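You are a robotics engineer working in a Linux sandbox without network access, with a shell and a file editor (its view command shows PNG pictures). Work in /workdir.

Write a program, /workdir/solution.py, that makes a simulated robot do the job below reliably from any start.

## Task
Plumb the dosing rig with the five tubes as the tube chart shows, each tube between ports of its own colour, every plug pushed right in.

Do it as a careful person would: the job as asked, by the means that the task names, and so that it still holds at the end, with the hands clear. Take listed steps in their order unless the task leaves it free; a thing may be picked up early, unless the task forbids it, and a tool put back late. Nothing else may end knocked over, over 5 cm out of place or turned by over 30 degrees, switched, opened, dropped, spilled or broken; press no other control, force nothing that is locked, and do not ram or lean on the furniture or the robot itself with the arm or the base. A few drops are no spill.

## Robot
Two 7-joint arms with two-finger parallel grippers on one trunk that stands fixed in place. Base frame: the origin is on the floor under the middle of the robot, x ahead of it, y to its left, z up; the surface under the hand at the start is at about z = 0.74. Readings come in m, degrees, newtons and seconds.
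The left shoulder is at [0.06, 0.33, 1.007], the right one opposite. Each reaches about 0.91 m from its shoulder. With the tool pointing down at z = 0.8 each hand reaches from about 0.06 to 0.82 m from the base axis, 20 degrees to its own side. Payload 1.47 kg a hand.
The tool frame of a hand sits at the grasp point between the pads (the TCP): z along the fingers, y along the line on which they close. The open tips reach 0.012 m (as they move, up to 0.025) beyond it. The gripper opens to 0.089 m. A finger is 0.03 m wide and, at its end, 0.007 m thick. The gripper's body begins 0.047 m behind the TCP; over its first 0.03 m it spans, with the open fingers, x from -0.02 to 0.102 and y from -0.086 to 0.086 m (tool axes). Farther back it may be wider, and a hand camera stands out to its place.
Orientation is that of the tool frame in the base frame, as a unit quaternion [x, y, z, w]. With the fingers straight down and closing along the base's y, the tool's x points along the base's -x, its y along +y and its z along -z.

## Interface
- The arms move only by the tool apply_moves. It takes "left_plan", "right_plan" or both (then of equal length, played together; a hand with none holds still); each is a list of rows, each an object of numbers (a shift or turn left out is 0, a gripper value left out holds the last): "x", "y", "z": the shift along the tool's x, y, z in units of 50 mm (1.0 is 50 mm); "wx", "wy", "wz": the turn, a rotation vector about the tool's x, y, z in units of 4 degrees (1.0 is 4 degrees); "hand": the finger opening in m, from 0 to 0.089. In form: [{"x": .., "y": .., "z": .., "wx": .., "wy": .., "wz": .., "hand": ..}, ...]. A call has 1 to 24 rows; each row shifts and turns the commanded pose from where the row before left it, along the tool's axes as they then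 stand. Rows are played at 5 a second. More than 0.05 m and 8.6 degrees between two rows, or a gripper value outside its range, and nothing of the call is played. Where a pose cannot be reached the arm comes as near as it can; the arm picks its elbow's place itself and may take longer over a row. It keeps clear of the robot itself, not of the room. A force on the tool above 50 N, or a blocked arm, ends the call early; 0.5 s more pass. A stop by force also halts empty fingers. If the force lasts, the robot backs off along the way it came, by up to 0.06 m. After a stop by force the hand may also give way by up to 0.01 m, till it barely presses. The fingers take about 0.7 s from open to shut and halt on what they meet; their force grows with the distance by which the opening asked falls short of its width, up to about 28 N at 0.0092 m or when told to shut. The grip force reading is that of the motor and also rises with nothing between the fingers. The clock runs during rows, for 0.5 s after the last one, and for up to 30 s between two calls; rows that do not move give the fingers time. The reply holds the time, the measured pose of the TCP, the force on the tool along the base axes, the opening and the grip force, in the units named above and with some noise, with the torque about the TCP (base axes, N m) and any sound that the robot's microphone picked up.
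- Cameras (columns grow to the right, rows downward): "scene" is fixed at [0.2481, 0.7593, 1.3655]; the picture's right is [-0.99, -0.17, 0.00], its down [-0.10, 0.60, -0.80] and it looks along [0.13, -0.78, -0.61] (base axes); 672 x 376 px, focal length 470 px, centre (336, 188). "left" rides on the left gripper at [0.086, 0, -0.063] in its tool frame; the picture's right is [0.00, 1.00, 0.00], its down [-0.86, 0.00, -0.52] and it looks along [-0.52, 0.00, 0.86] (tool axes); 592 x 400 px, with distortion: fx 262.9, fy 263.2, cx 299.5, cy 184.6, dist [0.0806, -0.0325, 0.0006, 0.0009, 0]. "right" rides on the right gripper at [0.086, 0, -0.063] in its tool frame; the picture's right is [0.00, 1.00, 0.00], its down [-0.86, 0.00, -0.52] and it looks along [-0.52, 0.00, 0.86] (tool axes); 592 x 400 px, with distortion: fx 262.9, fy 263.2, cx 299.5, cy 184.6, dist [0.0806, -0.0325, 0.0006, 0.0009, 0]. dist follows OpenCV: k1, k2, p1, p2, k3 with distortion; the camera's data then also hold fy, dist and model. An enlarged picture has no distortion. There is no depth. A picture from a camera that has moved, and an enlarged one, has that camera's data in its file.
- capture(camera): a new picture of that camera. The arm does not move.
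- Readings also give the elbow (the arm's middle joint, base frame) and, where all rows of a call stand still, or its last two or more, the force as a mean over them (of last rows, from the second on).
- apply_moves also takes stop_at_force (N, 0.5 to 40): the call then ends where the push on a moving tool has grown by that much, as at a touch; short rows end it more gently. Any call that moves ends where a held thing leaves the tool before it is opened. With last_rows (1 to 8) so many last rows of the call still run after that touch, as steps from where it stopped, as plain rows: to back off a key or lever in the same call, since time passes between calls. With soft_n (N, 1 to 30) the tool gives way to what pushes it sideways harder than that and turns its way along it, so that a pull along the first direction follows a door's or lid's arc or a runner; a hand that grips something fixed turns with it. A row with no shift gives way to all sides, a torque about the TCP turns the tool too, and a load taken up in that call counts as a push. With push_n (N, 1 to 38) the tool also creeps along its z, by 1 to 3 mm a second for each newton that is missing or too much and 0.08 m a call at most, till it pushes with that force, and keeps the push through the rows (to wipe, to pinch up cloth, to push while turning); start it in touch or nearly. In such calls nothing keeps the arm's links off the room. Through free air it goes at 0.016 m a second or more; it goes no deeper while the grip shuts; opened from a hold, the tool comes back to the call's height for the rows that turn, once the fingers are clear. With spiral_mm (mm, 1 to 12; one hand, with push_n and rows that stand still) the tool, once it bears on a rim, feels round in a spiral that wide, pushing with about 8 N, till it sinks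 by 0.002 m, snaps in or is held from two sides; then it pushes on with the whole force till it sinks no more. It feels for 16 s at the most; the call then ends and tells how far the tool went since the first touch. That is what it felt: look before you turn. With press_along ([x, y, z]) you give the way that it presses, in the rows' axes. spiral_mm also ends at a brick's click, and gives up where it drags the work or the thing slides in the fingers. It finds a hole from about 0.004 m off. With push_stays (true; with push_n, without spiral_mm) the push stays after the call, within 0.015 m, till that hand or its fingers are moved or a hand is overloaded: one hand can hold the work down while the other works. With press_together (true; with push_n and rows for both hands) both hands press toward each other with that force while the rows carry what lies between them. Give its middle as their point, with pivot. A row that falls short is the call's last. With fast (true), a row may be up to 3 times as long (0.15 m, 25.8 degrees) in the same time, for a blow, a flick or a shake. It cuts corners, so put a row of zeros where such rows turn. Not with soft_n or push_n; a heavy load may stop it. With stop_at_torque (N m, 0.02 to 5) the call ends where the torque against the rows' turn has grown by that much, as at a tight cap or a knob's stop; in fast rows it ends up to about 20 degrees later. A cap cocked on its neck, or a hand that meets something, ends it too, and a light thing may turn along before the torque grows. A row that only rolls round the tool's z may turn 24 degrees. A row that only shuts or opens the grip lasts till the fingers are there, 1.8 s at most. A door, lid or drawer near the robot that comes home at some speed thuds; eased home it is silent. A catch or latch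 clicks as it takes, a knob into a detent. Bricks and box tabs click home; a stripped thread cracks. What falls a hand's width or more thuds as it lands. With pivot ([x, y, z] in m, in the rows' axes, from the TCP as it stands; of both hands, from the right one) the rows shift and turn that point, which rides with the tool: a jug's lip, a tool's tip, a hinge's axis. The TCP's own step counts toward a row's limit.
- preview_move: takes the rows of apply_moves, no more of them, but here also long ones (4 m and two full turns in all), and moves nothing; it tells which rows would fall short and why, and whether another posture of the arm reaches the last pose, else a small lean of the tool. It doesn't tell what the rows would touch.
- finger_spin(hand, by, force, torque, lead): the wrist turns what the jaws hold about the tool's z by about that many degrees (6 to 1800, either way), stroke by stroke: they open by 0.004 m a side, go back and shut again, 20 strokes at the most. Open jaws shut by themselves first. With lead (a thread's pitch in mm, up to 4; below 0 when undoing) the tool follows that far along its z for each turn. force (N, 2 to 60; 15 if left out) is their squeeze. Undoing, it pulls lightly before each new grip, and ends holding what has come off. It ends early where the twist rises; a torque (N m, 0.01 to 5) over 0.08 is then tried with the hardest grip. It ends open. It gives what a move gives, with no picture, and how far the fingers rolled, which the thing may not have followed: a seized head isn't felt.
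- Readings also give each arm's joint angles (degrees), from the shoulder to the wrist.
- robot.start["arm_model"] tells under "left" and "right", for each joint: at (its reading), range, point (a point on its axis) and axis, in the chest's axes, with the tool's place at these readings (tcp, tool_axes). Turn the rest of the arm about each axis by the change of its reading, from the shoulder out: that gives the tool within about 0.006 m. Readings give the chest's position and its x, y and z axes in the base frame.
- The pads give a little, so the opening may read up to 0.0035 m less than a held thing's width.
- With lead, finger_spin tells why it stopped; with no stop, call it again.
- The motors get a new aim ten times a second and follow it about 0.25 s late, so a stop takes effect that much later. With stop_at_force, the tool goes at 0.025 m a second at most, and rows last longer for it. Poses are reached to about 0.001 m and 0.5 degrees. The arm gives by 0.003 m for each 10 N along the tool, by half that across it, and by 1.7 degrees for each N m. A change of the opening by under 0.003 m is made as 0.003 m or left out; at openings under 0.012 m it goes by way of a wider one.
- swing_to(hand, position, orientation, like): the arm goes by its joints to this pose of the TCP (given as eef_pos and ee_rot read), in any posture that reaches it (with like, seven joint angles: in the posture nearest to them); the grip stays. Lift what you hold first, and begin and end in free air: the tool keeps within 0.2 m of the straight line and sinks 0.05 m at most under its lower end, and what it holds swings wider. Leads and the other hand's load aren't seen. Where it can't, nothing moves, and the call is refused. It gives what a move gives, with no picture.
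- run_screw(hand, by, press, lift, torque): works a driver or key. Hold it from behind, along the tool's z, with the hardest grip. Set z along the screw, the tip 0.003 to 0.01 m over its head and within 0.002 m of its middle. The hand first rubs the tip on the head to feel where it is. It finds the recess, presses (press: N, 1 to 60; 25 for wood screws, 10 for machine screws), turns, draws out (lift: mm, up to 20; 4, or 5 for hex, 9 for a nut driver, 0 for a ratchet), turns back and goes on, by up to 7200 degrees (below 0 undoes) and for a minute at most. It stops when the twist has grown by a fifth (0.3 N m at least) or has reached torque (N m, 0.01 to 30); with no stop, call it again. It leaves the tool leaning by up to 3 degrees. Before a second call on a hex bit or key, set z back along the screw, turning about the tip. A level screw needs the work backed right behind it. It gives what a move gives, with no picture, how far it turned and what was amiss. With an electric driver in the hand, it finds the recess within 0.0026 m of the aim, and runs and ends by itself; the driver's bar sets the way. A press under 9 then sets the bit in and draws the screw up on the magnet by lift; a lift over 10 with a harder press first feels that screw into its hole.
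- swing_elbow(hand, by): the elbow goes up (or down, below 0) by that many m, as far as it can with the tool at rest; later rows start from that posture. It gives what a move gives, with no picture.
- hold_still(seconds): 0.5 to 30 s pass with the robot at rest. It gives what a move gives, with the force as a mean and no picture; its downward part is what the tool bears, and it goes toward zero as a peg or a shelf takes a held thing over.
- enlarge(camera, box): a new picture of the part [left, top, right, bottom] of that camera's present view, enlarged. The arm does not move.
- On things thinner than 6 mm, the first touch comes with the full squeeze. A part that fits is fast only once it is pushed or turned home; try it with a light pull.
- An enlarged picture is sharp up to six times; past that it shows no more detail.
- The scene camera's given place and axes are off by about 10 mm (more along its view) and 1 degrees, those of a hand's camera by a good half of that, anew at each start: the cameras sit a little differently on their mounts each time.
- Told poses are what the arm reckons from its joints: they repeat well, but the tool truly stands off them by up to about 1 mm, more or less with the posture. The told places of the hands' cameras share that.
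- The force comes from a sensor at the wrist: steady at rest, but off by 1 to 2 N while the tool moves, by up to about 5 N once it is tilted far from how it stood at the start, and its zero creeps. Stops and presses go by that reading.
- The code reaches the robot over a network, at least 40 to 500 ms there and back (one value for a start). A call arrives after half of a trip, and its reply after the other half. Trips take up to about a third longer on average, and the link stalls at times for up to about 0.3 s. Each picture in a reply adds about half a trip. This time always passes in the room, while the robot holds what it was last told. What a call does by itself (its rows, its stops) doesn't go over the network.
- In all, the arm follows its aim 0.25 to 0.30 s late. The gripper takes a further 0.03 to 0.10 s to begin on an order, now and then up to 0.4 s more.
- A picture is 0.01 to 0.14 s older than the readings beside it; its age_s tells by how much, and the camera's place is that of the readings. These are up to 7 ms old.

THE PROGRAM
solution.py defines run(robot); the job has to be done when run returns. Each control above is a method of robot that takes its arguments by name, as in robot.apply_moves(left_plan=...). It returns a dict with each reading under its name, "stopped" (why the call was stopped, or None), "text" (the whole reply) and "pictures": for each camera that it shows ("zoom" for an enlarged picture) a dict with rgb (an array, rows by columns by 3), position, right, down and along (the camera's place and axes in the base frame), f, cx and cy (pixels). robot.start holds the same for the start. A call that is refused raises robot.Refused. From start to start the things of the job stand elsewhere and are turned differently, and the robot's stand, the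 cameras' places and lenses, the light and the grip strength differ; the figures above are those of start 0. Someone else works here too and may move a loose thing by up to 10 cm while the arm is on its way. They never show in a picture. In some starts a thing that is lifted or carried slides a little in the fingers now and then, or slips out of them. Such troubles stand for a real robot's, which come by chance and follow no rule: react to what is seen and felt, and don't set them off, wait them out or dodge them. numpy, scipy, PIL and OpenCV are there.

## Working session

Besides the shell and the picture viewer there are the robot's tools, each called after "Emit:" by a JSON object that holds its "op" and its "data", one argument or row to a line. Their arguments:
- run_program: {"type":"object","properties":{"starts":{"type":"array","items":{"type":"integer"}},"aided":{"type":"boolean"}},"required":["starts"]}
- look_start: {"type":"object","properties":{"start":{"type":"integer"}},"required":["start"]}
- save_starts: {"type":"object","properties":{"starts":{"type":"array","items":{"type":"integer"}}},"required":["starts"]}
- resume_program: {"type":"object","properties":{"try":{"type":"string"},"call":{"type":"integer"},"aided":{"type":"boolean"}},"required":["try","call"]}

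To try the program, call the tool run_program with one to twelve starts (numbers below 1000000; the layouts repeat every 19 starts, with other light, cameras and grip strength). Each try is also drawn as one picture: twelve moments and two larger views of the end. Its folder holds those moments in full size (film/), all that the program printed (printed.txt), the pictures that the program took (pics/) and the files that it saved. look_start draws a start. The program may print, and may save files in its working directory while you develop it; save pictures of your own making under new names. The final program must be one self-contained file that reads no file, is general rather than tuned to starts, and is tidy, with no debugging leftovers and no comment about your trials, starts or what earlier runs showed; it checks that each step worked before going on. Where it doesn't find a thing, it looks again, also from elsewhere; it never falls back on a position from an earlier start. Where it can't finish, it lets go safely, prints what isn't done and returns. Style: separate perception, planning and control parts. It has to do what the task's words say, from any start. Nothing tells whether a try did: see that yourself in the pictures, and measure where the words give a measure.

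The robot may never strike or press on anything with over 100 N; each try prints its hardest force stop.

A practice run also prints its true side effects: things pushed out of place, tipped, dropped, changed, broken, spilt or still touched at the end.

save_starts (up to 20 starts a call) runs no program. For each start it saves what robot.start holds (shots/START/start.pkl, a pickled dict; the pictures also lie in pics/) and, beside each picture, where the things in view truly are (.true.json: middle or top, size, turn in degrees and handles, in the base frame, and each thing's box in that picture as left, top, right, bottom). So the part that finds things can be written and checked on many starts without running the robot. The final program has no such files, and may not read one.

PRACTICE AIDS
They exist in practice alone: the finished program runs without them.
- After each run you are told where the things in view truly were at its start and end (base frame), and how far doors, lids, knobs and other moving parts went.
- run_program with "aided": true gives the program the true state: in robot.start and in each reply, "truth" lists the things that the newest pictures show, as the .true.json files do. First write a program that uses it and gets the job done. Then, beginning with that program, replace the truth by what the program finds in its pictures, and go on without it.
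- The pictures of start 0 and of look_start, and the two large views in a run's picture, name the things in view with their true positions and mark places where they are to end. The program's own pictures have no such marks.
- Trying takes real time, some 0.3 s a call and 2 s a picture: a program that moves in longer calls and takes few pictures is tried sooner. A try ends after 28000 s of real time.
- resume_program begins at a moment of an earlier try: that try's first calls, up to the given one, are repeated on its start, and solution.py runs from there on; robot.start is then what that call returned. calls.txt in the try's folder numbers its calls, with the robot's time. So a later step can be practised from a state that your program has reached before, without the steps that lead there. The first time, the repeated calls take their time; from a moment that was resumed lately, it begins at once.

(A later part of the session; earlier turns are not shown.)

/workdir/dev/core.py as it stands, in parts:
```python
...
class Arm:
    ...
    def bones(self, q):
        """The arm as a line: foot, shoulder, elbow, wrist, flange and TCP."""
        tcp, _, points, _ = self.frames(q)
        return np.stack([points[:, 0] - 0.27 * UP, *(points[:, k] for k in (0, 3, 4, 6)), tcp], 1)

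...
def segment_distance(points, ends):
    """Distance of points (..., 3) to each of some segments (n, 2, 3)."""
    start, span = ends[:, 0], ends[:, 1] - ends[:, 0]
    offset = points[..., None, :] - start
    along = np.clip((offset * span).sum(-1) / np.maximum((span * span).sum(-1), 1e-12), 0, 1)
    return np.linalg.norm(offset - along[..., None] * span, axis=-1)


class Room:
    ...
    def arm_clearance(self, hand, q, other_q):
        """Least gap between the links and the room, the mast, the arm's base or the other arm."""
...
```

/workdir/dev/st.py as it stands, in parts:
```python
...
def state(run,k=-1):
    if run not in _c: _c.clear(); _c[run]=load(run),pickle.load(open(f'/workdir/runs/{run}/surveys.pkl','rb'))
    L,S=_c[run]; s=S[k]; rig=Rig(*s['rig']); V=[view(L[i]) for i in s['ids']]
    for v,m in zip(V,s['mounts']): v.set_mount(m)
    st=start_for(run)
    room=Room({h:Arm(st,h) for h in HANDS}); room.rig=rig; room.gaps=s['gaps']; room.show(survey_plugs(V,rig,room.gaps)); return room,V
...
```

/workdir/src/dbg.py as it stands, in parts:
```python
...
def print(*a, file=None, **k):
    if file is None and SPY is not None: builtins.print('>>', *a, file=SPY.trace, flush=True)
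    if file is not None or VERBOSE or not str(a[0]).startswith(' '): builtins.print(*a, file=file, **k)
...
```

View /workdir/dev/v1.png

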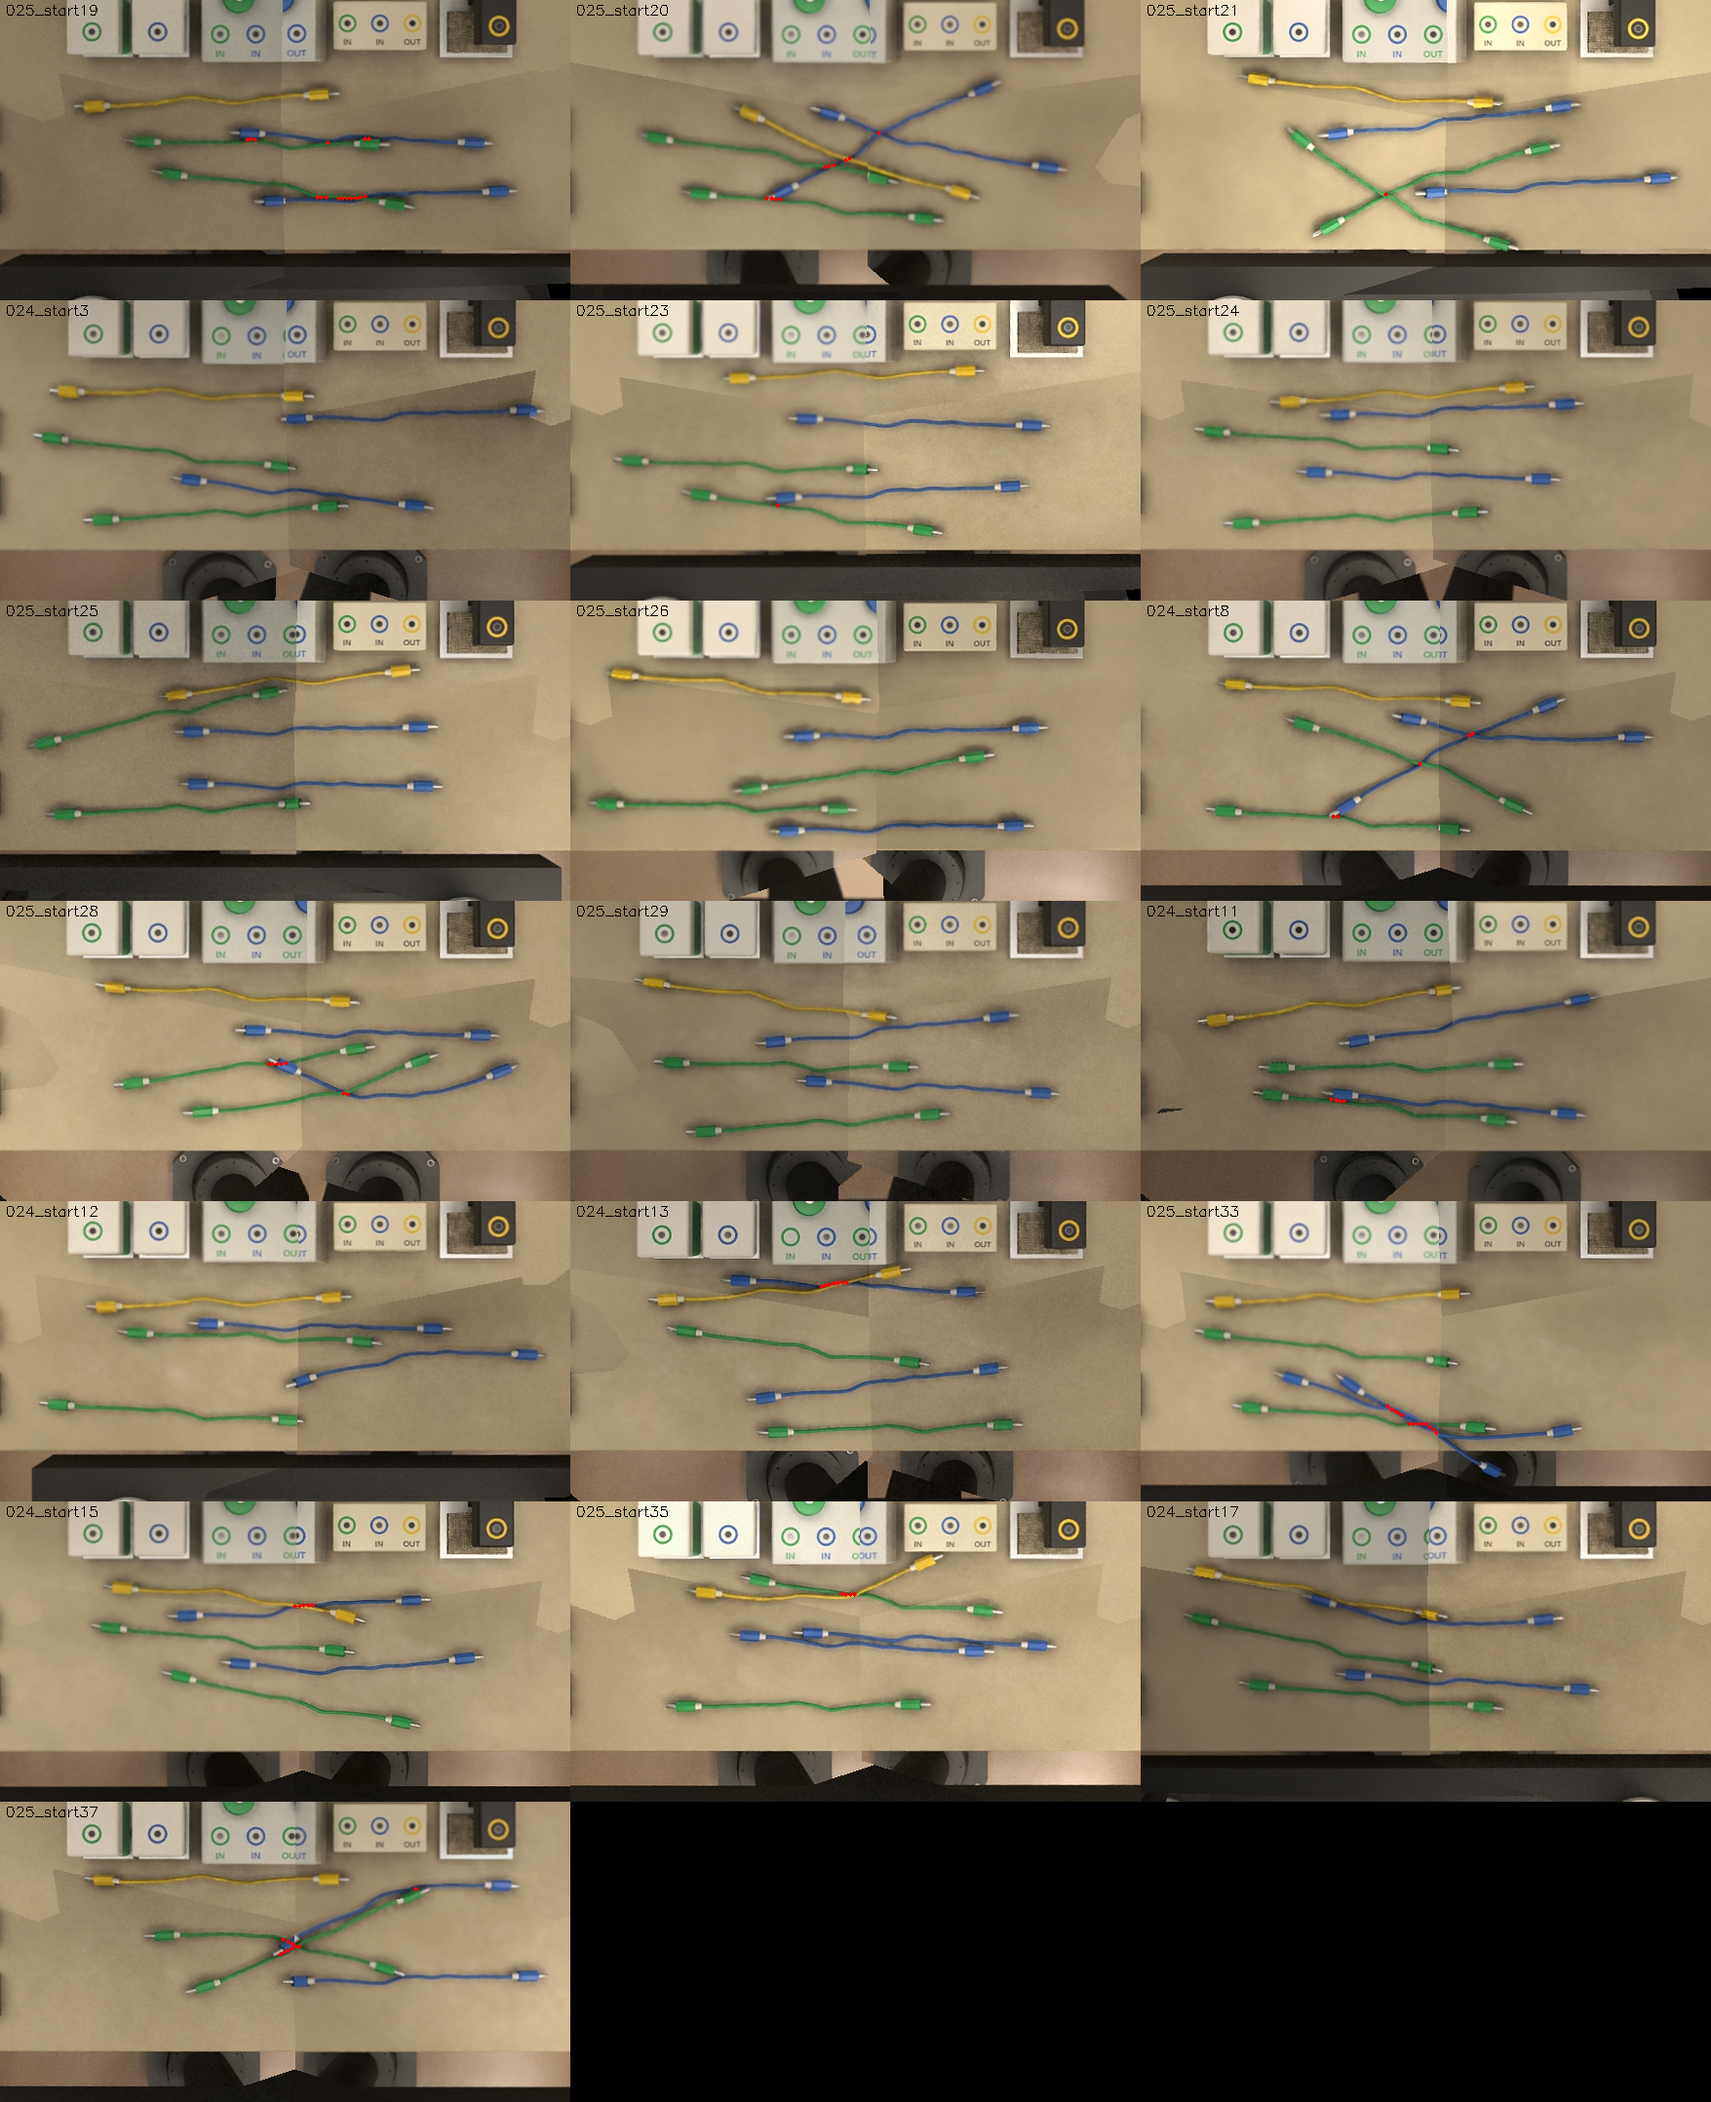

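```bash
cd /workdir && grep -n "TRANSFER r g \[-0.12  0.12" runs/025_start37/trace.txt; awk '/TRANSFER r g \[-0.12  0.12/{f=1} f' runs/025_start37/trace.txt | cut -c1-330 | head -64 | grep -v "fit m"
```

```text
383:TRANSFER r g [-0.12  0.12  0.01] dip 0 -> 0 cost 5.4 grip 0.3 sl 84 d5.2 o34 az 12 (2, 3)
TRANSFER r g [-0.12  0.12  0.01] dip 0 -> 0 cost 5.4 grip 0.3 sl 84 d5.2 o34 az 12 (2, 3)
266 swing l t 515.2 w526+4.7 [0.0594, 0.6494, 1.0383] q [-86, -5, -4, 110, 0, 105, 42] F [0.6, 0.2, 0.0] o 0.0883  
267 apply r t 516.7 w530+0.9 [0.0608, -0.6503, 1.038] q [-85, -5, -4, 110, 0, 105, -143] F [0.1, -0.1, -0.4] o 0.0336  
268 swing r t 521.6 w532+2.8 [0.4165, 0.0357, 1.0902] q [10, -2, 29, 103, 17, 70, 33] F [-0.1, 0.0, -0.2] o 0.0336  
269 swing r t 524.5 w535+2.0 [0.3802, 0.0996, 0.8727] q [43, 16, 10, 115, 3, 45, 134] F [-0.2, -0.1, -0.2] o 0.0336  
270 swing r t 525.6 w537+0.6 [0.4099, 0.0996, 0.8226] q [42, 24, 9, 112, 2, 40, 131] F [0.1, -0.1, -0.4] o 0.0336  
271 apply r t 526.5 w537+0.5 [0.4097, 0.0996, 0.8223] q [42, 24, 8, 113, 2, 39, 131] F [-0.3, -0.2, -0.3] o 0.0336  
272 enlarge {'camera': 'right', 'box': [210, 136, 389, 256]} view 55
273 apply r t 528.0 w538+0.6 [0.4089, 0.1025, 0.7915] q [43, 27, 8, 113, 1, 35, 134] F [0.0, -0.1, -0.2] o 0.0336  
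274 enlarge {'camera': 'right', 'box': [194, 154, 406, 297]} view 56
275 apply r t 529.2 w540+0.7 [0.4091, 0.1029, 0.7844] q [43, 29, 7, 112, 1, 36, 134] F [-0.3, -0.3, -0.3] o 0.0336  
276 apply r t 531.7 w540+1.2 [0.4092, 0.1049, 0.7645] q [44, 31, 7, 112, 1, 33, 134] F [-0.2, -0.4, 0.2] o 0.0336 {'stop_at_force': 3} ["stopped in row 7 (right hand): touch lies on the row's line, as far along as the tool got"]
277 apply r t 532.6 w542+0.5 [0.4093, 0.1047, 0.7654] q [44, 31, 7, 112, 1, 33, 134] F [-0.1, 0.0, -0.3] o 0.0336  
278 apply r t 534.0 w542+1.6 [0.4093, 0.1047, 0.7654] q [44, 31, 7, 112, 1, 33, 134] F [-0.1, -0.1, -0.3] o 0.0147  
279 apply r t 535.3 w544+2.2 [0.409, 0.1043, 0.7902] q [44, 28, 7, 112, 1, 36, 134] F [-0.3, -0.1, -0.6] o 0.0147  
280 swing r t 536.7 w546+2.2 [0.4095, 0.0446, 0.9816] q [38, 4, 7, 111, 6, 61, 126] F [-0.2, 0.0, -0.6] o 0.0147  
281 swing r t 538.1 w548+2.6 [0.4203, -0.1092, 1.0796] q [28, -7, -2, 106, 9, 86, 114] F [-0.2, -0.1, -0.3] o 0.0147  
282 swing r t 539.5 w551+1.7 [0.3841, 0.0395, 1.077] q [32, 14, 4, 83, 25, 99, 138] F [0.0, 0.0, -0.7] o 0.0147  
283 swing r t 540.8 w553+1.8 [0.4478, 0.1487, 0.9805] q [44, 34, 1, 68, 17, 84, 143] F [-0.4, 0.1, -0.5] o 0.0147  
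284 swing r t 542.2 w554+1.9 [0.4618, 0.1726, 0.9571] q [60, 45, -8, 53, -8, 88, 153] F [-0.4, -0.4, -0.5] o 0.0147  
285 swing r t 543.8 w556+2.2 [0.4778, 0.1891, 0.9311] q [67, 54, -2, 52, -44, 90, 157] F [-0.4, -0.4, -0.3] o 0.0147  
286 swing r t 545.3 w558+2.2 [0.4917, 0.1969, 0.9047] q [67, 58, 7, 59, -71, 92, 153] F [-0.2, -0.4, -0.5] o 0.0147  
287 swing r t 546.7 w561+1.9 [0.5047, 0.2045, 0.8869] q [65, 51, 6, 84, -96, 81, 152] F [0.0, -0.4, -0.5] o 0.0147  
288 swing r t 548.0 w563+1.7 [0.5089, 0.2095, 0.8684] q [66, 56, 5, 78, -95, 82, 134] F [-0.1, -0.3, -0.6] o 0.0147  
289 enlarge {'camera': 'right', 'box': [190, 203, 412, 354]} view 57
     ring [-0.9 -1.1  0. ]
290 apply r t 549.6 w565+2.0 [0.5084, 0.2085, 0.855] q [66, 58, 4, 78, -96, 82, 135] F [0.0, -0.3, -0.5] o 0.0147  
291 enlarge {'camera': 'right', 'box': [190, 208, 412, 359]} view 58
     ring [-0.2 -0.1  0. ]
292 apply r t 551.0 w568+1.3 [0.5098, 0.2087, 0.8478] q [67, 59, 4, 76, -96, 83, 135] F [0.1, -0.4, -0.6] o 0.0147  
293 hold_ r t 552.2 w570+1.1 [0.5095, 0.2086, 0.8479] q [67, 59, 4, 76, -96, 83, 136] F [0.1, -0.2, -0.4] M [-0.01, -0.04, 0.04] o 0.0147  
294 apply r t 554.5 w571+2.4 [0.5091, 0.2089, 0.8379] q [67, 61, 4, 76, -96, 83, 136] F [0.5, -0.6, -0.2] o 0.0147 {'stop_at_force': 2.5} ["stopped in row 6 (right hand): touch lies on the row's line, as far along as the tool got"]
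295 apply r t 557.7 w573+3.7 [0.5094, 0.2086, 0.8293] q [67, 63, 4, 74, -96, 84, 137] F [0.3, -0.2, 0.8] o 0.0147 {'push_n': 10, 'spiral_mm': 5} ['the right : [-0.0005, 0.0002, -0.0051]', 'stopped in row 3 (right hand): it sank and bears again, or is held from two sides; the commanded pose is now t']
296 apply r t 559.0 w577+1.0 [0.5094, 0.2087, 0.8292] q [68, 63, 4, 73, -96, 84, 137] F [-2.3, -2.5, 6.3] M [-0.1, -0.03, 0.0] o 0.0147  
297 apply r t 560.4 w578+1.3 [0.5095, 0.2089, 0.8292] q [68, 63, 4, 73, -96, 84, 136] F [-3.3, -3.4, 8.5] M [-0.16, -0.14, -0.01] o 0.0147  
298 apply r t 561.7 w579+1.2 [0.5094, 0.2086, 0.8292] q [68, 63, 4, 73, -96, 84, 137] F [-1.2, -0.6, 10.1] M [-0.08, -0.18, 0.07] o 0.0147  
299 apply r t 563.0 w580+1.0 [0.5093, 0.2087, 0.8291] q [68, 64, 3, 73, -96, 85, 137] F [-1.0, -1.3, 12.3] M [-0.11, -0.19, 0.04] o 0.0147  
300 apply r t 564.3 w581+1.1 [0.5092, 0.2087, 0.829] q [68, 64, 3, 73, -96, 85, 137] F [-2.3, -2.3, 14.5] M [-0.15, -0.25, 0.01] o 0.0147  
301 apply r t 565.6 w582+1.2 [0.5091, 0.2091, 0.8284] q [68, 63, 3, 73, -96, 84, 137] F [-0.9, -0.5, 16.3] M [-0.09, -0.28, 0.05] o 0.0147  
302 apply r t 567.0 w584+1.6 [0.5097, 0.2089, 0.8245] q [68, 64, 3, 73, -96, 84, 137] F [1.0, 0.7, 12.1] M [-0.02, -0.24, 0.11] o 0.0147  ['heard: snap']
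303 apply r t 568.5 w585+1.2 [0.5097, 0.2088, 0.8245] q [68, 64, 3, 73, -96, 84, 137] F [0.1, -0.2, -0.3] o 0.0255  
304 apply r t 569.4 w587+0.5 [0.5067, 0.2058, 0.8265] q [67, 62, 4, 75, -95, 84, 136] F [0.0, -0.2, -0.2] o 0.0255  
305 apply r t 571.0 w587+0.7 [0.4778, 0.2132, 0.8316] q [70, 61, 5, 76, -94, 86, 136] F [0.0, -0.5, -0.4] o 0.0255  
306 enlarge {'camera': 'right', 'box': [196, 151, 390, 283]} view 59
>>    gap 0 -0.001295879868022154
307 apply r t 573.0 w589+1.1 [0.4536, 0.2186, 0.8371] q [72, 60, 6, 77, -92, 88, 136] F [0.1, -0.3, -0.2] o 0.0255 {'stop_at_force': 8} 
308 apply r t 577.8 w590+3.0 [0.4532, 0.218, 0.935] q [71, 48, 6, 82, -91, 88, 130] F [0.1, -0.4, -0.2] o 0.0255 {'stop_at_force': 5} ['right hand out of reach, approached as far as the arm can: row 6 (row 6: the arm would meet the other arm; sho']
REFUSED swing_to it found no way there; nothing moved
REFUSED swing_to it found no way there; nothing moved
REFUSED swing_to it found no way there; nothing moved
309 apply r t 579.3 w593+0.9 [0.4531, 0.2182, 0.9358] q [71, 48, 6, 82, -91, 88, 130] F [0.0, -0.5, -0.3] o 0.0255  ['right hand out of reach, approached as far as the arm can: row 1 (row 1: the arm would meet the other arm; sho']
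>> a view was left out: the right arm fell short: None
REFUSED swing_to it found no way there; nothing moved
REFUSED swing_to it found no way there; nothing moved
REFUSED swing_to it found no way there; nothing moved
310 apply r t 580.9 w595+0.7 [0.4531, 0.2182, 0.9358] q [71, 48, 6, 82, -91, 88, 130] F [0.0, -0.4, -0.3] o 0.0255  ['right hand out of reach, approached as far as the arm can: row 1 (row 1: the arm would meet the other arm; sho']
>> a view was left out: the right arm fell short: None
```

```bash
cd /workdir && cat > dev/t51.py <<'E'
import re,glob,numpy as np
for f in sorted(glob.glob('/workdir/runs/02[45]*/trace.txt')):
    base=None; worst=0; wabs=0; held=False
    for l in open(f):
        m=re.match(r'\d+ (\w+) (\w) t .* F \[([^\]]*)\].* o ([\d.]+)',l)
        if not m: continue
        F=np.array(eval(m.group(3))); o=float(m.group(4))
        h=0.0105<o<0.0175
        if h and not held: base=F
        held=h
        if h and m.group(1)=='swing': worst=max(worst,np.linalg.norm(F-base)); wabs=max(wabs,np.linalg.norm(F))
    print(f.split('/')[-2],'%.1f %.1f'%(worst,wabs),end=' | ')
E
python3 dev/t51.py
```

```text
024_start0 2.0 2.9 | 024_start11 3.1 3.5 | 024_start12 1.3 1.5 | 024_start13 1.9 1.5 | 024_start15 1.2 1.2 | 024_start16 1.9 1.5 | 024_start17 5.9 6.1 | 024_start2 5.3 5.5 | 024_start3 5.9 5.3 | 024_start4 4.7 5.0 | 024_start6 1.3 1.1 | 024_start8 3.0 1.8 | 025_start19 1.6 1.6 | 025_start20 2.6 3.1 | 025_start21 3.2 2.8 | 025_start23 2.0 1.9 | 025_start24 3.2 1.6 | 025_start25 4.3 3.9 | 025_start26 3.9 4.2 | 025_start28 1.3 1.3 | 025_start29 11.9 11.5 | 025_start33 2.6 2.3 | 025_start35 0.9 1.4 | 025_start37 0.9 1.2 | 
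```

```bash
cd /workdir && awk '/TRANSFER r b \[-0.11  0.2 /{f=1} f' runs/025_start29/trace.txt | grep -v "fit m" | cut -c1-200 | sed -n 9,32p; grep -c . runs/025_start29/trace.txt; grep -h "hold_" runs/024_start17/trace.txt runs/024_start3/trace.txt runs/024_start2/trace.txt | cut -c1-170 | head -30 | awk '{print $3,$17,$18,$19,$20}' | tr '\n' ';'
```

```text
84 apply r t 165.3 w189+0.9 [0.4609, 0.2957, 0.7882] q [63, 65, 2, 50, -32, 60, 104] F [-1.9, -1.2, 2.5] o 0.0345  
85 apply r t 167.2 w189+1.5 [0.4684, 0.2958, 0.7749] q [63, 67, 1, 48, -32, 59, 104] F [-1.6, -1.1, 3.1] o 0.0345 {'stop_at_force': 3} 
86 apply r t 168.5 w191+1.0 [0.4682, 0.2959, 0.7749] q [63, 67, 1, 49, -32, 59, 104] F [-1.6, -1.1, 3.4] o 0.0148  
87 apply r t 169.8 w192+1.9 [0.4679, 0.2955, 0.7987] q [63, 65, 2, 49, -31, 61, 103] F [-1.5, -1.3, 2.8] o 0.0148  
88 swing r t 171.2 w194+2.2 [0.4805, 0.2694, 0.8616] q [50, 47, 16, 74, -48, 48, 110] F [-2.0, -1.4, 3.4] o 0.0148  
89 swing r t 172.7 w196+2.1 [0.509, 0.2422, 0.8838] q [53, 42, 11, 84, -78, 48, 126] F [-3.1, -1.9, 5.8] o 0.0148  
90 swing r t 174.0 w198+1.9 [0.5414, 0.2307, 0.878] q [59, 48, 6, 84, -100, 61, 135] F [-4.8, -2.9, 8.6] o 0.0148  
91 apply r t 175.5 w200+2.0 [0.5409, 0.2313, 0.8982] q [58, 46, 6, 84, -99, 60, 133] F [-4.4, -2.9, 8.0] o 0.0148 {'stop_at_force': 5} 
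92 swing r t 176.4 w202+1.2 [0.5409, 0.2318, 0.879] q [59, 48, 6, 83, -100, 61, 135] F [-4.4, -3.0, 8.4] o 0.0148  
>> the plug was not put back: the tube is caught
>> setback: the tube is caught
93 apply r t 177.5 w203+1.4 [0.5411, 0.2316, 0.8782] q [59, 48, 6, 83, -100, 61, 135] F [-4.6, -3.1, 8.5] o 0.0255  
94 apply r t 179.3 w205+2.3 [0.5167, 0.2308, 0.8886] q [60, 45, 6, 87, -98, 63, 135] F [-4.4, -3.4, 8.3] o 0.0255 {'stop_at_force': 8} 
95 apply r t 181.8 w207+3.9 [0.5176, 0.2296, 0.9232] q [60, 41, 7, 88, -97, 62, 132] F [-3.7, -4.5, 6.4] o 0.0261 {'stop_at_force': 5} ["stopped in row 3 (right hand): touch lies on the row's line, as
96 apply r t 183.7 w211+2.6 [0.4898, 0.228, 0.9185] q [62, 40, 8, 92, -96, 65, 134] F [-2.1, -6.4, 4.6] o 0.0264 {'stop_at_force': 8} 
97 apply r t 185.2 w214+2.6 [0.4933, 0.2243, 0.9254] q [61, 39, 8, 92, -95, 64, 133] F [-2.5, -5.2, 5.2] o 0.0261 {'stop_at_force': 5} ["stopped in row 2 (right hand): touch lies on the row's line, as
98 apply r t 187.1 w216+2.6 [0.4682, 0.2192, 0.9184] q [63, 37, 8, 95, -94, 66, 135] F [2.4, -9.0, 0.8] o 0.0267 {'stop_at_force': 8} 
99 apply r t 190.7 w219+4.4 [0.4612, 0.2257, 0.9749] q [63, 32, 9, 95, -92, 67, 129] F [-5.0, -2.6, 8.8] o 0.0255 {'stop_at_force': 5} ['heard: thud']
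100 swing r t 194.2 w223+2.3 [0.4886, -0.076, 1.0369] q [28, -6, 5, 115, -9, 58, 38] F [-0.9, -0.7, 1.8] o 0.0255  
101 apply r t 195.8 w226+1.4 [0.4886, -0.0761, 1.0369] q [28, -6, 5, 115, -9, 58, 38] F [-1.0, -0.6, 1.6] o 0.0887  
102 capture {'camera': 'right'} view 23
103 swing r t 200.5 w228+2.6 [0.4417, -0.1172, 1.0197] q [23, 2, -3, 106, 18, 86, -144] F [-0.2, 0.8, -1.0] o 0.0887  
104 capture {'camera': 'right'} view 24
105 swing r t 204.5 w231+2.3 [0.0604, -0.6508, 1.0379] q [-86, -5, -3, 110, 0, 105, -143] F [-1.7, -0.3, 0.2] o 0.0887  
999
r 151] F [-1.3, -0.3,;r 148] F [-1.5, 0.2,;l 150] F [2.1, -2.1,;l 147] F [1.6, -1.4,;r 151] F [-1.6, 0.2,;r 145] F [-1.6, -0.3,;r -166] F [0.1, -0.5,;l 145] F [1.7, -1.8,;r 153] F [-1.8, -0.4,;l 150] F [1.9, -2.3,;r 151] F [1.4, 0.8,;r 141] F [1.6, 0.8,;r 146] F [1.9, 0.1,;l 151] F [-0.2, -0.5,;r 142] F [1.6, -0.2,;l 146] F [-0.5, -0.5,;l 149] F [-0.5, -0.5,;l 144] F [-0.2, -0.6,;l 131] F [-0.1, -0.9,;l 135] F [0.1, 0.3,;r 146] F [0.8, -2.2,;l 151] F [0.4, -0.5,;l 150] F [1.0, 0.0,;l 149] F [0.2, -0.1,;l 162] F [-0.9, -0.4,;r 147] F [-1.6, -2.1,;r 160] F [-0.9, -2.7,;l 148] F [0.3, 0.0,;l -155] F [3.6, 1.2,;r 148] F [-1.1, -2.6,;
```

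```bash
cd /workdir && grep -h "would meet\|out of reach" runs/02[345]*/trace.txt | sed 's/.*q \[/[/' | cut -c1-220 | sort | uniq -c | sort -rn | head -20; grep -c REFUSED runs/02[45]*/trace.txt | tr '\n' ' '; grep -B1 -A1 "would meet the other arm" runs/025_start37/calls.txt | head -5 | cut -c1-600
```

```text
      2 [71, 48, 6, 82, -91, 88, 130] F [0.1, -0.5, -0.3] o 0.0255  ['right hand out of reach, approached as far as the arm can: row 1 (row 1: the arm would meet the other arm; sho']
      2 [71, 48, 6, 82, -91, 88, 130] F [0.0, -0.5, -0.2] o 0.0255  ['right hand out of reach, approached as far as the arm can: row 1 (row 1: the arm would meet the other arm; sho']
      1 [79, 76, -30, 26, -3, 85, 105] F [0.2, -0.1, 0.0] o 0.0345 {'stop_at_force': 12} ['right hand out of reach, approached as far as the arm can: row 1 (row ']
      1 [78, 74, -67, 27, -113, -86, -33] F [1.2, 0.6, -1.1] o 0.0336 {'stop_at_force': 12} ['left hand out of reach, approached as far as the arm can: row 4 (row 4']
      1 [77, 79, -26, 22, -6, 86, 106] F [0.4, 0.0, 0.1] o 0.0345  ['right hand out of reach, approached as far as the arm can: row 2 (row ']
      1 [77, 78, -26, 27, -7, 83, 107] F [0.3, 0.0, 0.0] o 0.0336 {'stop_at_force': 3} ['right hand out of reach, approached as far as the arm can: row 9 (row ']
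      1 [74, 75, -11, 23, -15, 83, 113] F [-0.2, -0.1, 0.2] o 0.0249 {'stop_at_force': 5} ['right hand out of reach, approached as far as the arm can: row 1 (row 1: the arm is stretched; short by 0.018 ']
      1 [73, 76, -12, 24, -14, 86, 104] F [0.2, 0.0, 0.1] o 0.0336  ['right hand out of reach, approached as far as the arm can: row 2 (row ']
      1 [72, 79, -9, 20, -17, 82, 114] F [0.2, 0.1, 0.0] o 0.0249  ['right hand out of reach, approached as far as the arm can: row 2 (row 2: the arm is stretched; short by 0.014 ']
      1 [72, 77, -32, 24, -145, -74, -27] F [1.0, 0.6, -0.9] o 0.0336 {'stop_at_force': 3} ['left hand out of reach, approached as far as the arm can: row 4 (row 4']
      1 [72, 76, -30, 25, -146, -74, -27] F [1.1, 0.6, -1.0] o 0.0336  ['left hand out of reach, approached as far as the arm can: row 2 (row 2']
      1 [72, 76, -30, 25, -146, -74, -27] F [1.0, 0.5, -1.0] o 0.0336  ['left hand out of reach, approached as far as the arm can: row 1 (row 1']
      1 [72, 75, -7, 24, -17, 81, 112] F [-0.1, -0.4, 0.1] o 0.0249  ['right hand out of reach, approached as far as the arm can: row 1 (row 1: the arm is stretched; short by 0.017 ']
      1 [71, 74, -10, 24, -13, 86, 100] F [0.4, -0.1, -0.1] o 0.0336  ['right hand out of reach, approached as far as the arm can: row 1 (row ']
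      1 [71, 64, 5, 51, -35, 61, 122] F [0.4, -0.5, 1.0] o 0.034  ['right hand out of reach, approached as far as the arm can: row 1 (row ']
      1 [71, 48, 6, 82, -91, 88, 130] F [0.1, -0.4, -0.2] o 0.0255 {'stop_at_force': 5} ['right hand out of reach, approached as far as the arm can: row 6 (row 6: the arm would meet the other arm; sho']
      1 [71, 48, 6, 82, -91, 88, 130] F [0.1, -0.4, -0.2] o 0.0255  ['right hand out of reach, approached as far as the arm can: row 1 (row 1: the arm would meet the other arm; sho']
      1 [71, 48, 6, 82, -91, 88, 130] F [0.0, -0.5, -0.3] o 0.0255  ['right hand out of reach, approached as far as the arm can: row 1 (row 1: the arm would meet the other arm; sho']
      1 [71, 48, 6, 82, -91, 88, 130] F [0.0, -0.5, -0.1] o 0.0255 {'stop_at_force': 5} ['right hand out of reach, approached as far as the arm can: row 1 (row 1: the arm would meet the other arm; sho']
      1 [71, 48, 6, 82, -91, 88, 130] F [0.0, -0.4, -0.4] o 0.0255 {'stop_at_force': 8} ['right hand out of reach, approached as far as the arm can: row 1 (row 1: the arm would meet the other arm; sho']
runs/024_start0/trace.txt:10 runs/024_start11/trace.txt:9 runs/024_start12/trace.txt:4 runs/024_start13/trace.txt:6 runs/024_start15/trace.txt:7 runs/024_start16/trace.txt:2 runs/024_start17/trace.txt:8 runs/024_start2/trace.txt:15 runs/024_start3/trace.txt:6 runs/024_start4/trace.txt:2 runs/024_start6/trace.txt:5 runs/024_start8/trace.txt:7 runs/025_start19/trace.txt:0 runs/025_start20/trace.txt:0 runs/025_start21/trace.txt:11 runs/025_start23/trace.txt:10 runs/025_start24/trace.txt:0 runs/025_start25/trace.txt:2 runs/025_start26/trace.txt:0 runs/025_start28/trace.txt:0 runs/025_start29/trace.txt:0 runs/025_start33/trace.txt:1 runs/025_start35/trace.txt:0 runs/025_start37/trace.txt:42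 
```

```bash
cd /workdir/dev && cat > t52.py <<'E'
from st import *
room,V=state('025_start37',5)
print(room.rig.pose)
qo=np.radians([-86,-5,-4,110,0,105,42])
for q in ([68,64,3,73,-96,84,137],[70,61,5,76,-94,86,136],[72,60,6,77,-92,88,136],[71,54,6,80,-91,88,133],[71,48,6,82,-91,88,130]):
    q=np.radians([q]); b=room.arms['right'].bones(q)[0]; o=room.arms['left'].bones(qo[None])[0]
    pts=np.vstack([np.linspace(b[k],b[k+1],20) for k in range(1,5)])
    d=segment_distance(pts,np.stack([o[:-1],o[1:]],1))
    print(room.arm_clearance('right',q,qo).round(3),d.min().round(3),np.unravel_index(d.argmin(),d.shape),b[2:].round(3).tolist())
print(o.round(3))
E
python3 t52.py; grep -n "REFUSED" -B1 ../runs/025_start21/trace.txt ../runs/025_start23/trace.txt | cut -c1-200 | head -50
```

```text
[ 0.5271 -0.0045  0.74    0.002 ]
[0.016] 0.231 (np.int64(39), np.int64(0)) [[0.165, -0.063, 1.088], [0.259, 0.211, 0.891], [0.361, 0.242, 0.831], [0.508, 0.211, 0.823]]
[-0.015] 0.2 (np.int64(39), np.int64(0)) [[0.152, -0.064, 1.103], [0.225, 0.218, 0.907], [0.327, 0.25, 0.844], [0.473, 0.219, 0.832]]
[-0.04] 0.175 (np.int64(39), np.int64(0)) [[0.141, -0.062, 1.108], [0.199, 0.223, 0.912], [0.3, 0.255, 0.848], [0.446, 0.224, 0.834]]
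[-0.03] 0.185 (np.int64(39), np.int64(0)) [[0.142, -0.075, 1.137], [0.207, 0.219, 0.956], [0.309, 0.251, 0.895], [0.454, 0.217, 0.88]]
[-0.03] 0.185 (np.int64(39), np.int64(0)) [[0.137, -0.089, 1.164], [0.206, 0.216, 1.005], [0.309, 0.253, 0.948], [0.454, 0.219, 0.935]]
[[0.06  0.33  0.737]
 [0.06  0.33  1.007]
 [0.058 0.357 1.303]
 [0.058 0.708 1.289]
 [0.059 0.725 1.167]
 [0.06  0.65  1.038]]
../runs/025_start21/trace.txt-386-266 swing l t 630.1 w563+2.2 [0.3283, -0.0516, 1.0594] q [60, -20, 15, 155, -119, 62, 55] F [-0.7, -0.9, -0.6] o 0.0147  
../runs/025_start21/trace.txt:387:REFUSED swing_to it found no way there; nothing moved
../runs/025_start21/trace.txt-388-267 swing l t 632.5 w566+2.2 [0.3688, -0.0889, 1.0656] q [58, 3, 18, 145, -128, 91, 64] F [-0.5, -0.5, -1.2] o 0.0147  
../runs/025_start21/trace.txt:389:REFUSED swing_to it found no way there; nothing moved
--
../runs/025_start21/trace.txt-673-463 swing r t 1077.7 w938+1.7 [0.3403, 0.0758, 1.0546] q [70, 7, 16, 138, -105, 98, 52] F [-0.1, -1.7, -1.3] o 0.0147  
../runs/025_start21/trace.txt:674:REFUSED swing_to it found no way there; nothing moved
--
../runs/025_start21/trace.txt-676-465 swing r t 1081.2 w942+1.6 [0.3415, 0.0328, 1.0486] q [68, 18, 15, 145, -116, 122, 67] F [-0.9, -2.0, -0.9] o 0.0147  
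../runs/025_start21/trace.txt:677:REFUSED swing_to it found no way there; nothing moved
--
../runs/025_start21/trace.txt-681-469 swing r t 1088.8 w949+2.1 [0.4275, -0.1699, 0.9284] q [5, 10, 51, 165, -119, 102, 136] F [-0.2, -1.6, -0.9] o 0.0147  
../runs/025_start21/trace.txt:682:REFUSED swing_to it found no way there; nothing moved
../runs/025_start21/trace.txt-683-470 swing r t 1091.0 w952+1.6 [0.4454, -0.1788, 0.9092] q [-13, 11, 60, 167, -131, 96, 146] F [-0.1, -1.4, -1.0] o 0.0147  
../runs/025_start21/trace.txt:684:REFUSED swing_to it found no way there; nothing moved
../runs/025_start21/trace.txt-685-471 swing r t 1092.9 w954+1.2 [0.4513, -0.1842, 0.9016] q [-21, 10, 64, 168, -137, 93, 152] F [0.0, -1.3, -1.3] o 0.0147  
../runs/025_start21/trace.txt:686:REFUSED swing_to it found no way there; nothing moved
../runs/025_start21/trace.txt-687-472 apply r t 1094.8 w956+1.2 [0.4563, -0.1909, 0.8947] q [-24, 7, 63, 169, -142, 88, 159] F [-0.3, -1.1, -1.3] o 0.0147  
../runs/025_start21/trace.txt:688:REFUSED swing_to it found no way there; nothing moved
../runs/025_start21/trace.txt-689-473 swing r t 1096.8 w957+1.5 [0.4589, -0.1928, 0.8814] q [-32, 15, 66, 168, -148, 92, 159] F [-0.3, -1.4, -1.1] o 0.0147  
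../runs/025_start21/trace.txt:690:REFUSED swing_to it found no way there; nothing moved
../runs/025_start21/trace.txt-691-474 swing r t 1098.7 w959+1.4 [0.4615, -0.194, 0.8787] q [-35, 19, 67, 168, -150, 94, 160] F [-0.3, -1.4, -1.1] o 0.0147  
../runs/025_start21/trace.txt:692:REFUSED swing_to it found no way there; nothing moved
--
../runs/025_start21/trace.txt-754-514 apply l t 1198.6 w1036+1.5 [0.3898, -0.0027, 0.8034] q [27, 20, -3, 141, -75, -28, 41] F [-0.8, -0.6, -0.2] o 0.0147  
../runs/025_start21/trace.txt:755:REFUSED swing_to it found no way there; nothing moved
--
../runs/025_start23/trace.txt-622-432 swing r t 738.0 w700+1.6 [0.3384, 0.0467, 1.0541] q [63, 2, 22, 145, -106, 97, 56] F [1.4, 0.5, -0.8] o 0.0148  
../runs/025_start23/trace.txt:623:REFUSED swing_to it found no way there; nothing moved
../runs/025_start23/trace.txt:624:REFUSED swing_to it found no way there; nothing moved
--
../runs/025_start23/trace.txt-626-434 swing r t 740.2 w703+1.4 [0.3645, 0.0076, 1.048] q [62, 18, 17, 144, -113, 123, 69] F [0.9, 0.5, -0.8] o 0.0148  
../runs/025_start23/trace.txt:627:REFUSED swing_to it found no way there; nothing moved
--
../runs/025_start23/trace.txt-631-438 swing r t 745.4 w710+3.0 [0.4242, -0.1706, 0.9287] q [4, 10, 53, 166, -118, 102, 136] F [0.8, 0.3, -0.6] o 0.0148  
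../runs/025_start23/trace.txt:632:REFUSED swing_to it found no way there; nothing moved
../runs/025_start23/trace.txt-633-439 swing r t 746.6 w713+1.8 [0.4421, -0.18, 0.9092] q [-16, 10, 64, 168, -130, 96, 146] F [0.7, 0.5, -0.9] o 0.0148  
../runs/025_start23/trace.txt:634:REFUSED swing_to it found no way there; nothing moved
../runs/025_start23/trace.txt-635-440 swing r t 747.6 w715+1.4 [0.4487, -0.1854, 0.9013] q [-25, 10, 68, 168, -136, 93, 151] F [0.7, 0.8, -0.6] o 0.0148  
../runs/025_start23/trace.txt:636:REFUSED swing_to it found no way there; nothing moved
../runs/025_start23/trace.txt-637-441 apply r t 748.7 w717+1.5 [0.4528, -0.1925, 0.8953] q [-24, 8, 64, 169, -140, 89, 158] F [0.6, 0.4, -0.6] o 0.0148  
../runs/025_start23/trace.txt:638:REFUSED swing_to it found no way there; nothing moved
../runs/025_start23/trace.txt-639-442 swing r t 749.7 w719+1.9 [0.4559, -0.194, 0.8809] q [-30, 15, 66, 169, -146, 93, 159] F [0.9, 0.6, -0.4] o 0.0148  
../runs/025_start23/trace.txt:640:REFUSED swing_to it found no way there; nothing moved
../runs/025_start23/trace.txt:641:REFUSED swing_to it found no way there; nothing moved
../runs/025_start23/trace.txt-642-443 apply r t 750.6 w721+1.3 [0.4588, -0.1945, 0.8776] q [-31, 16, 65, 168, -148, 93, 161] F [0.5, 0.4, -0.4] o 0.0148  
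../runs/025_start23/trace.txt:643:REFUSED swing_to it found no way there; nothing moved
```

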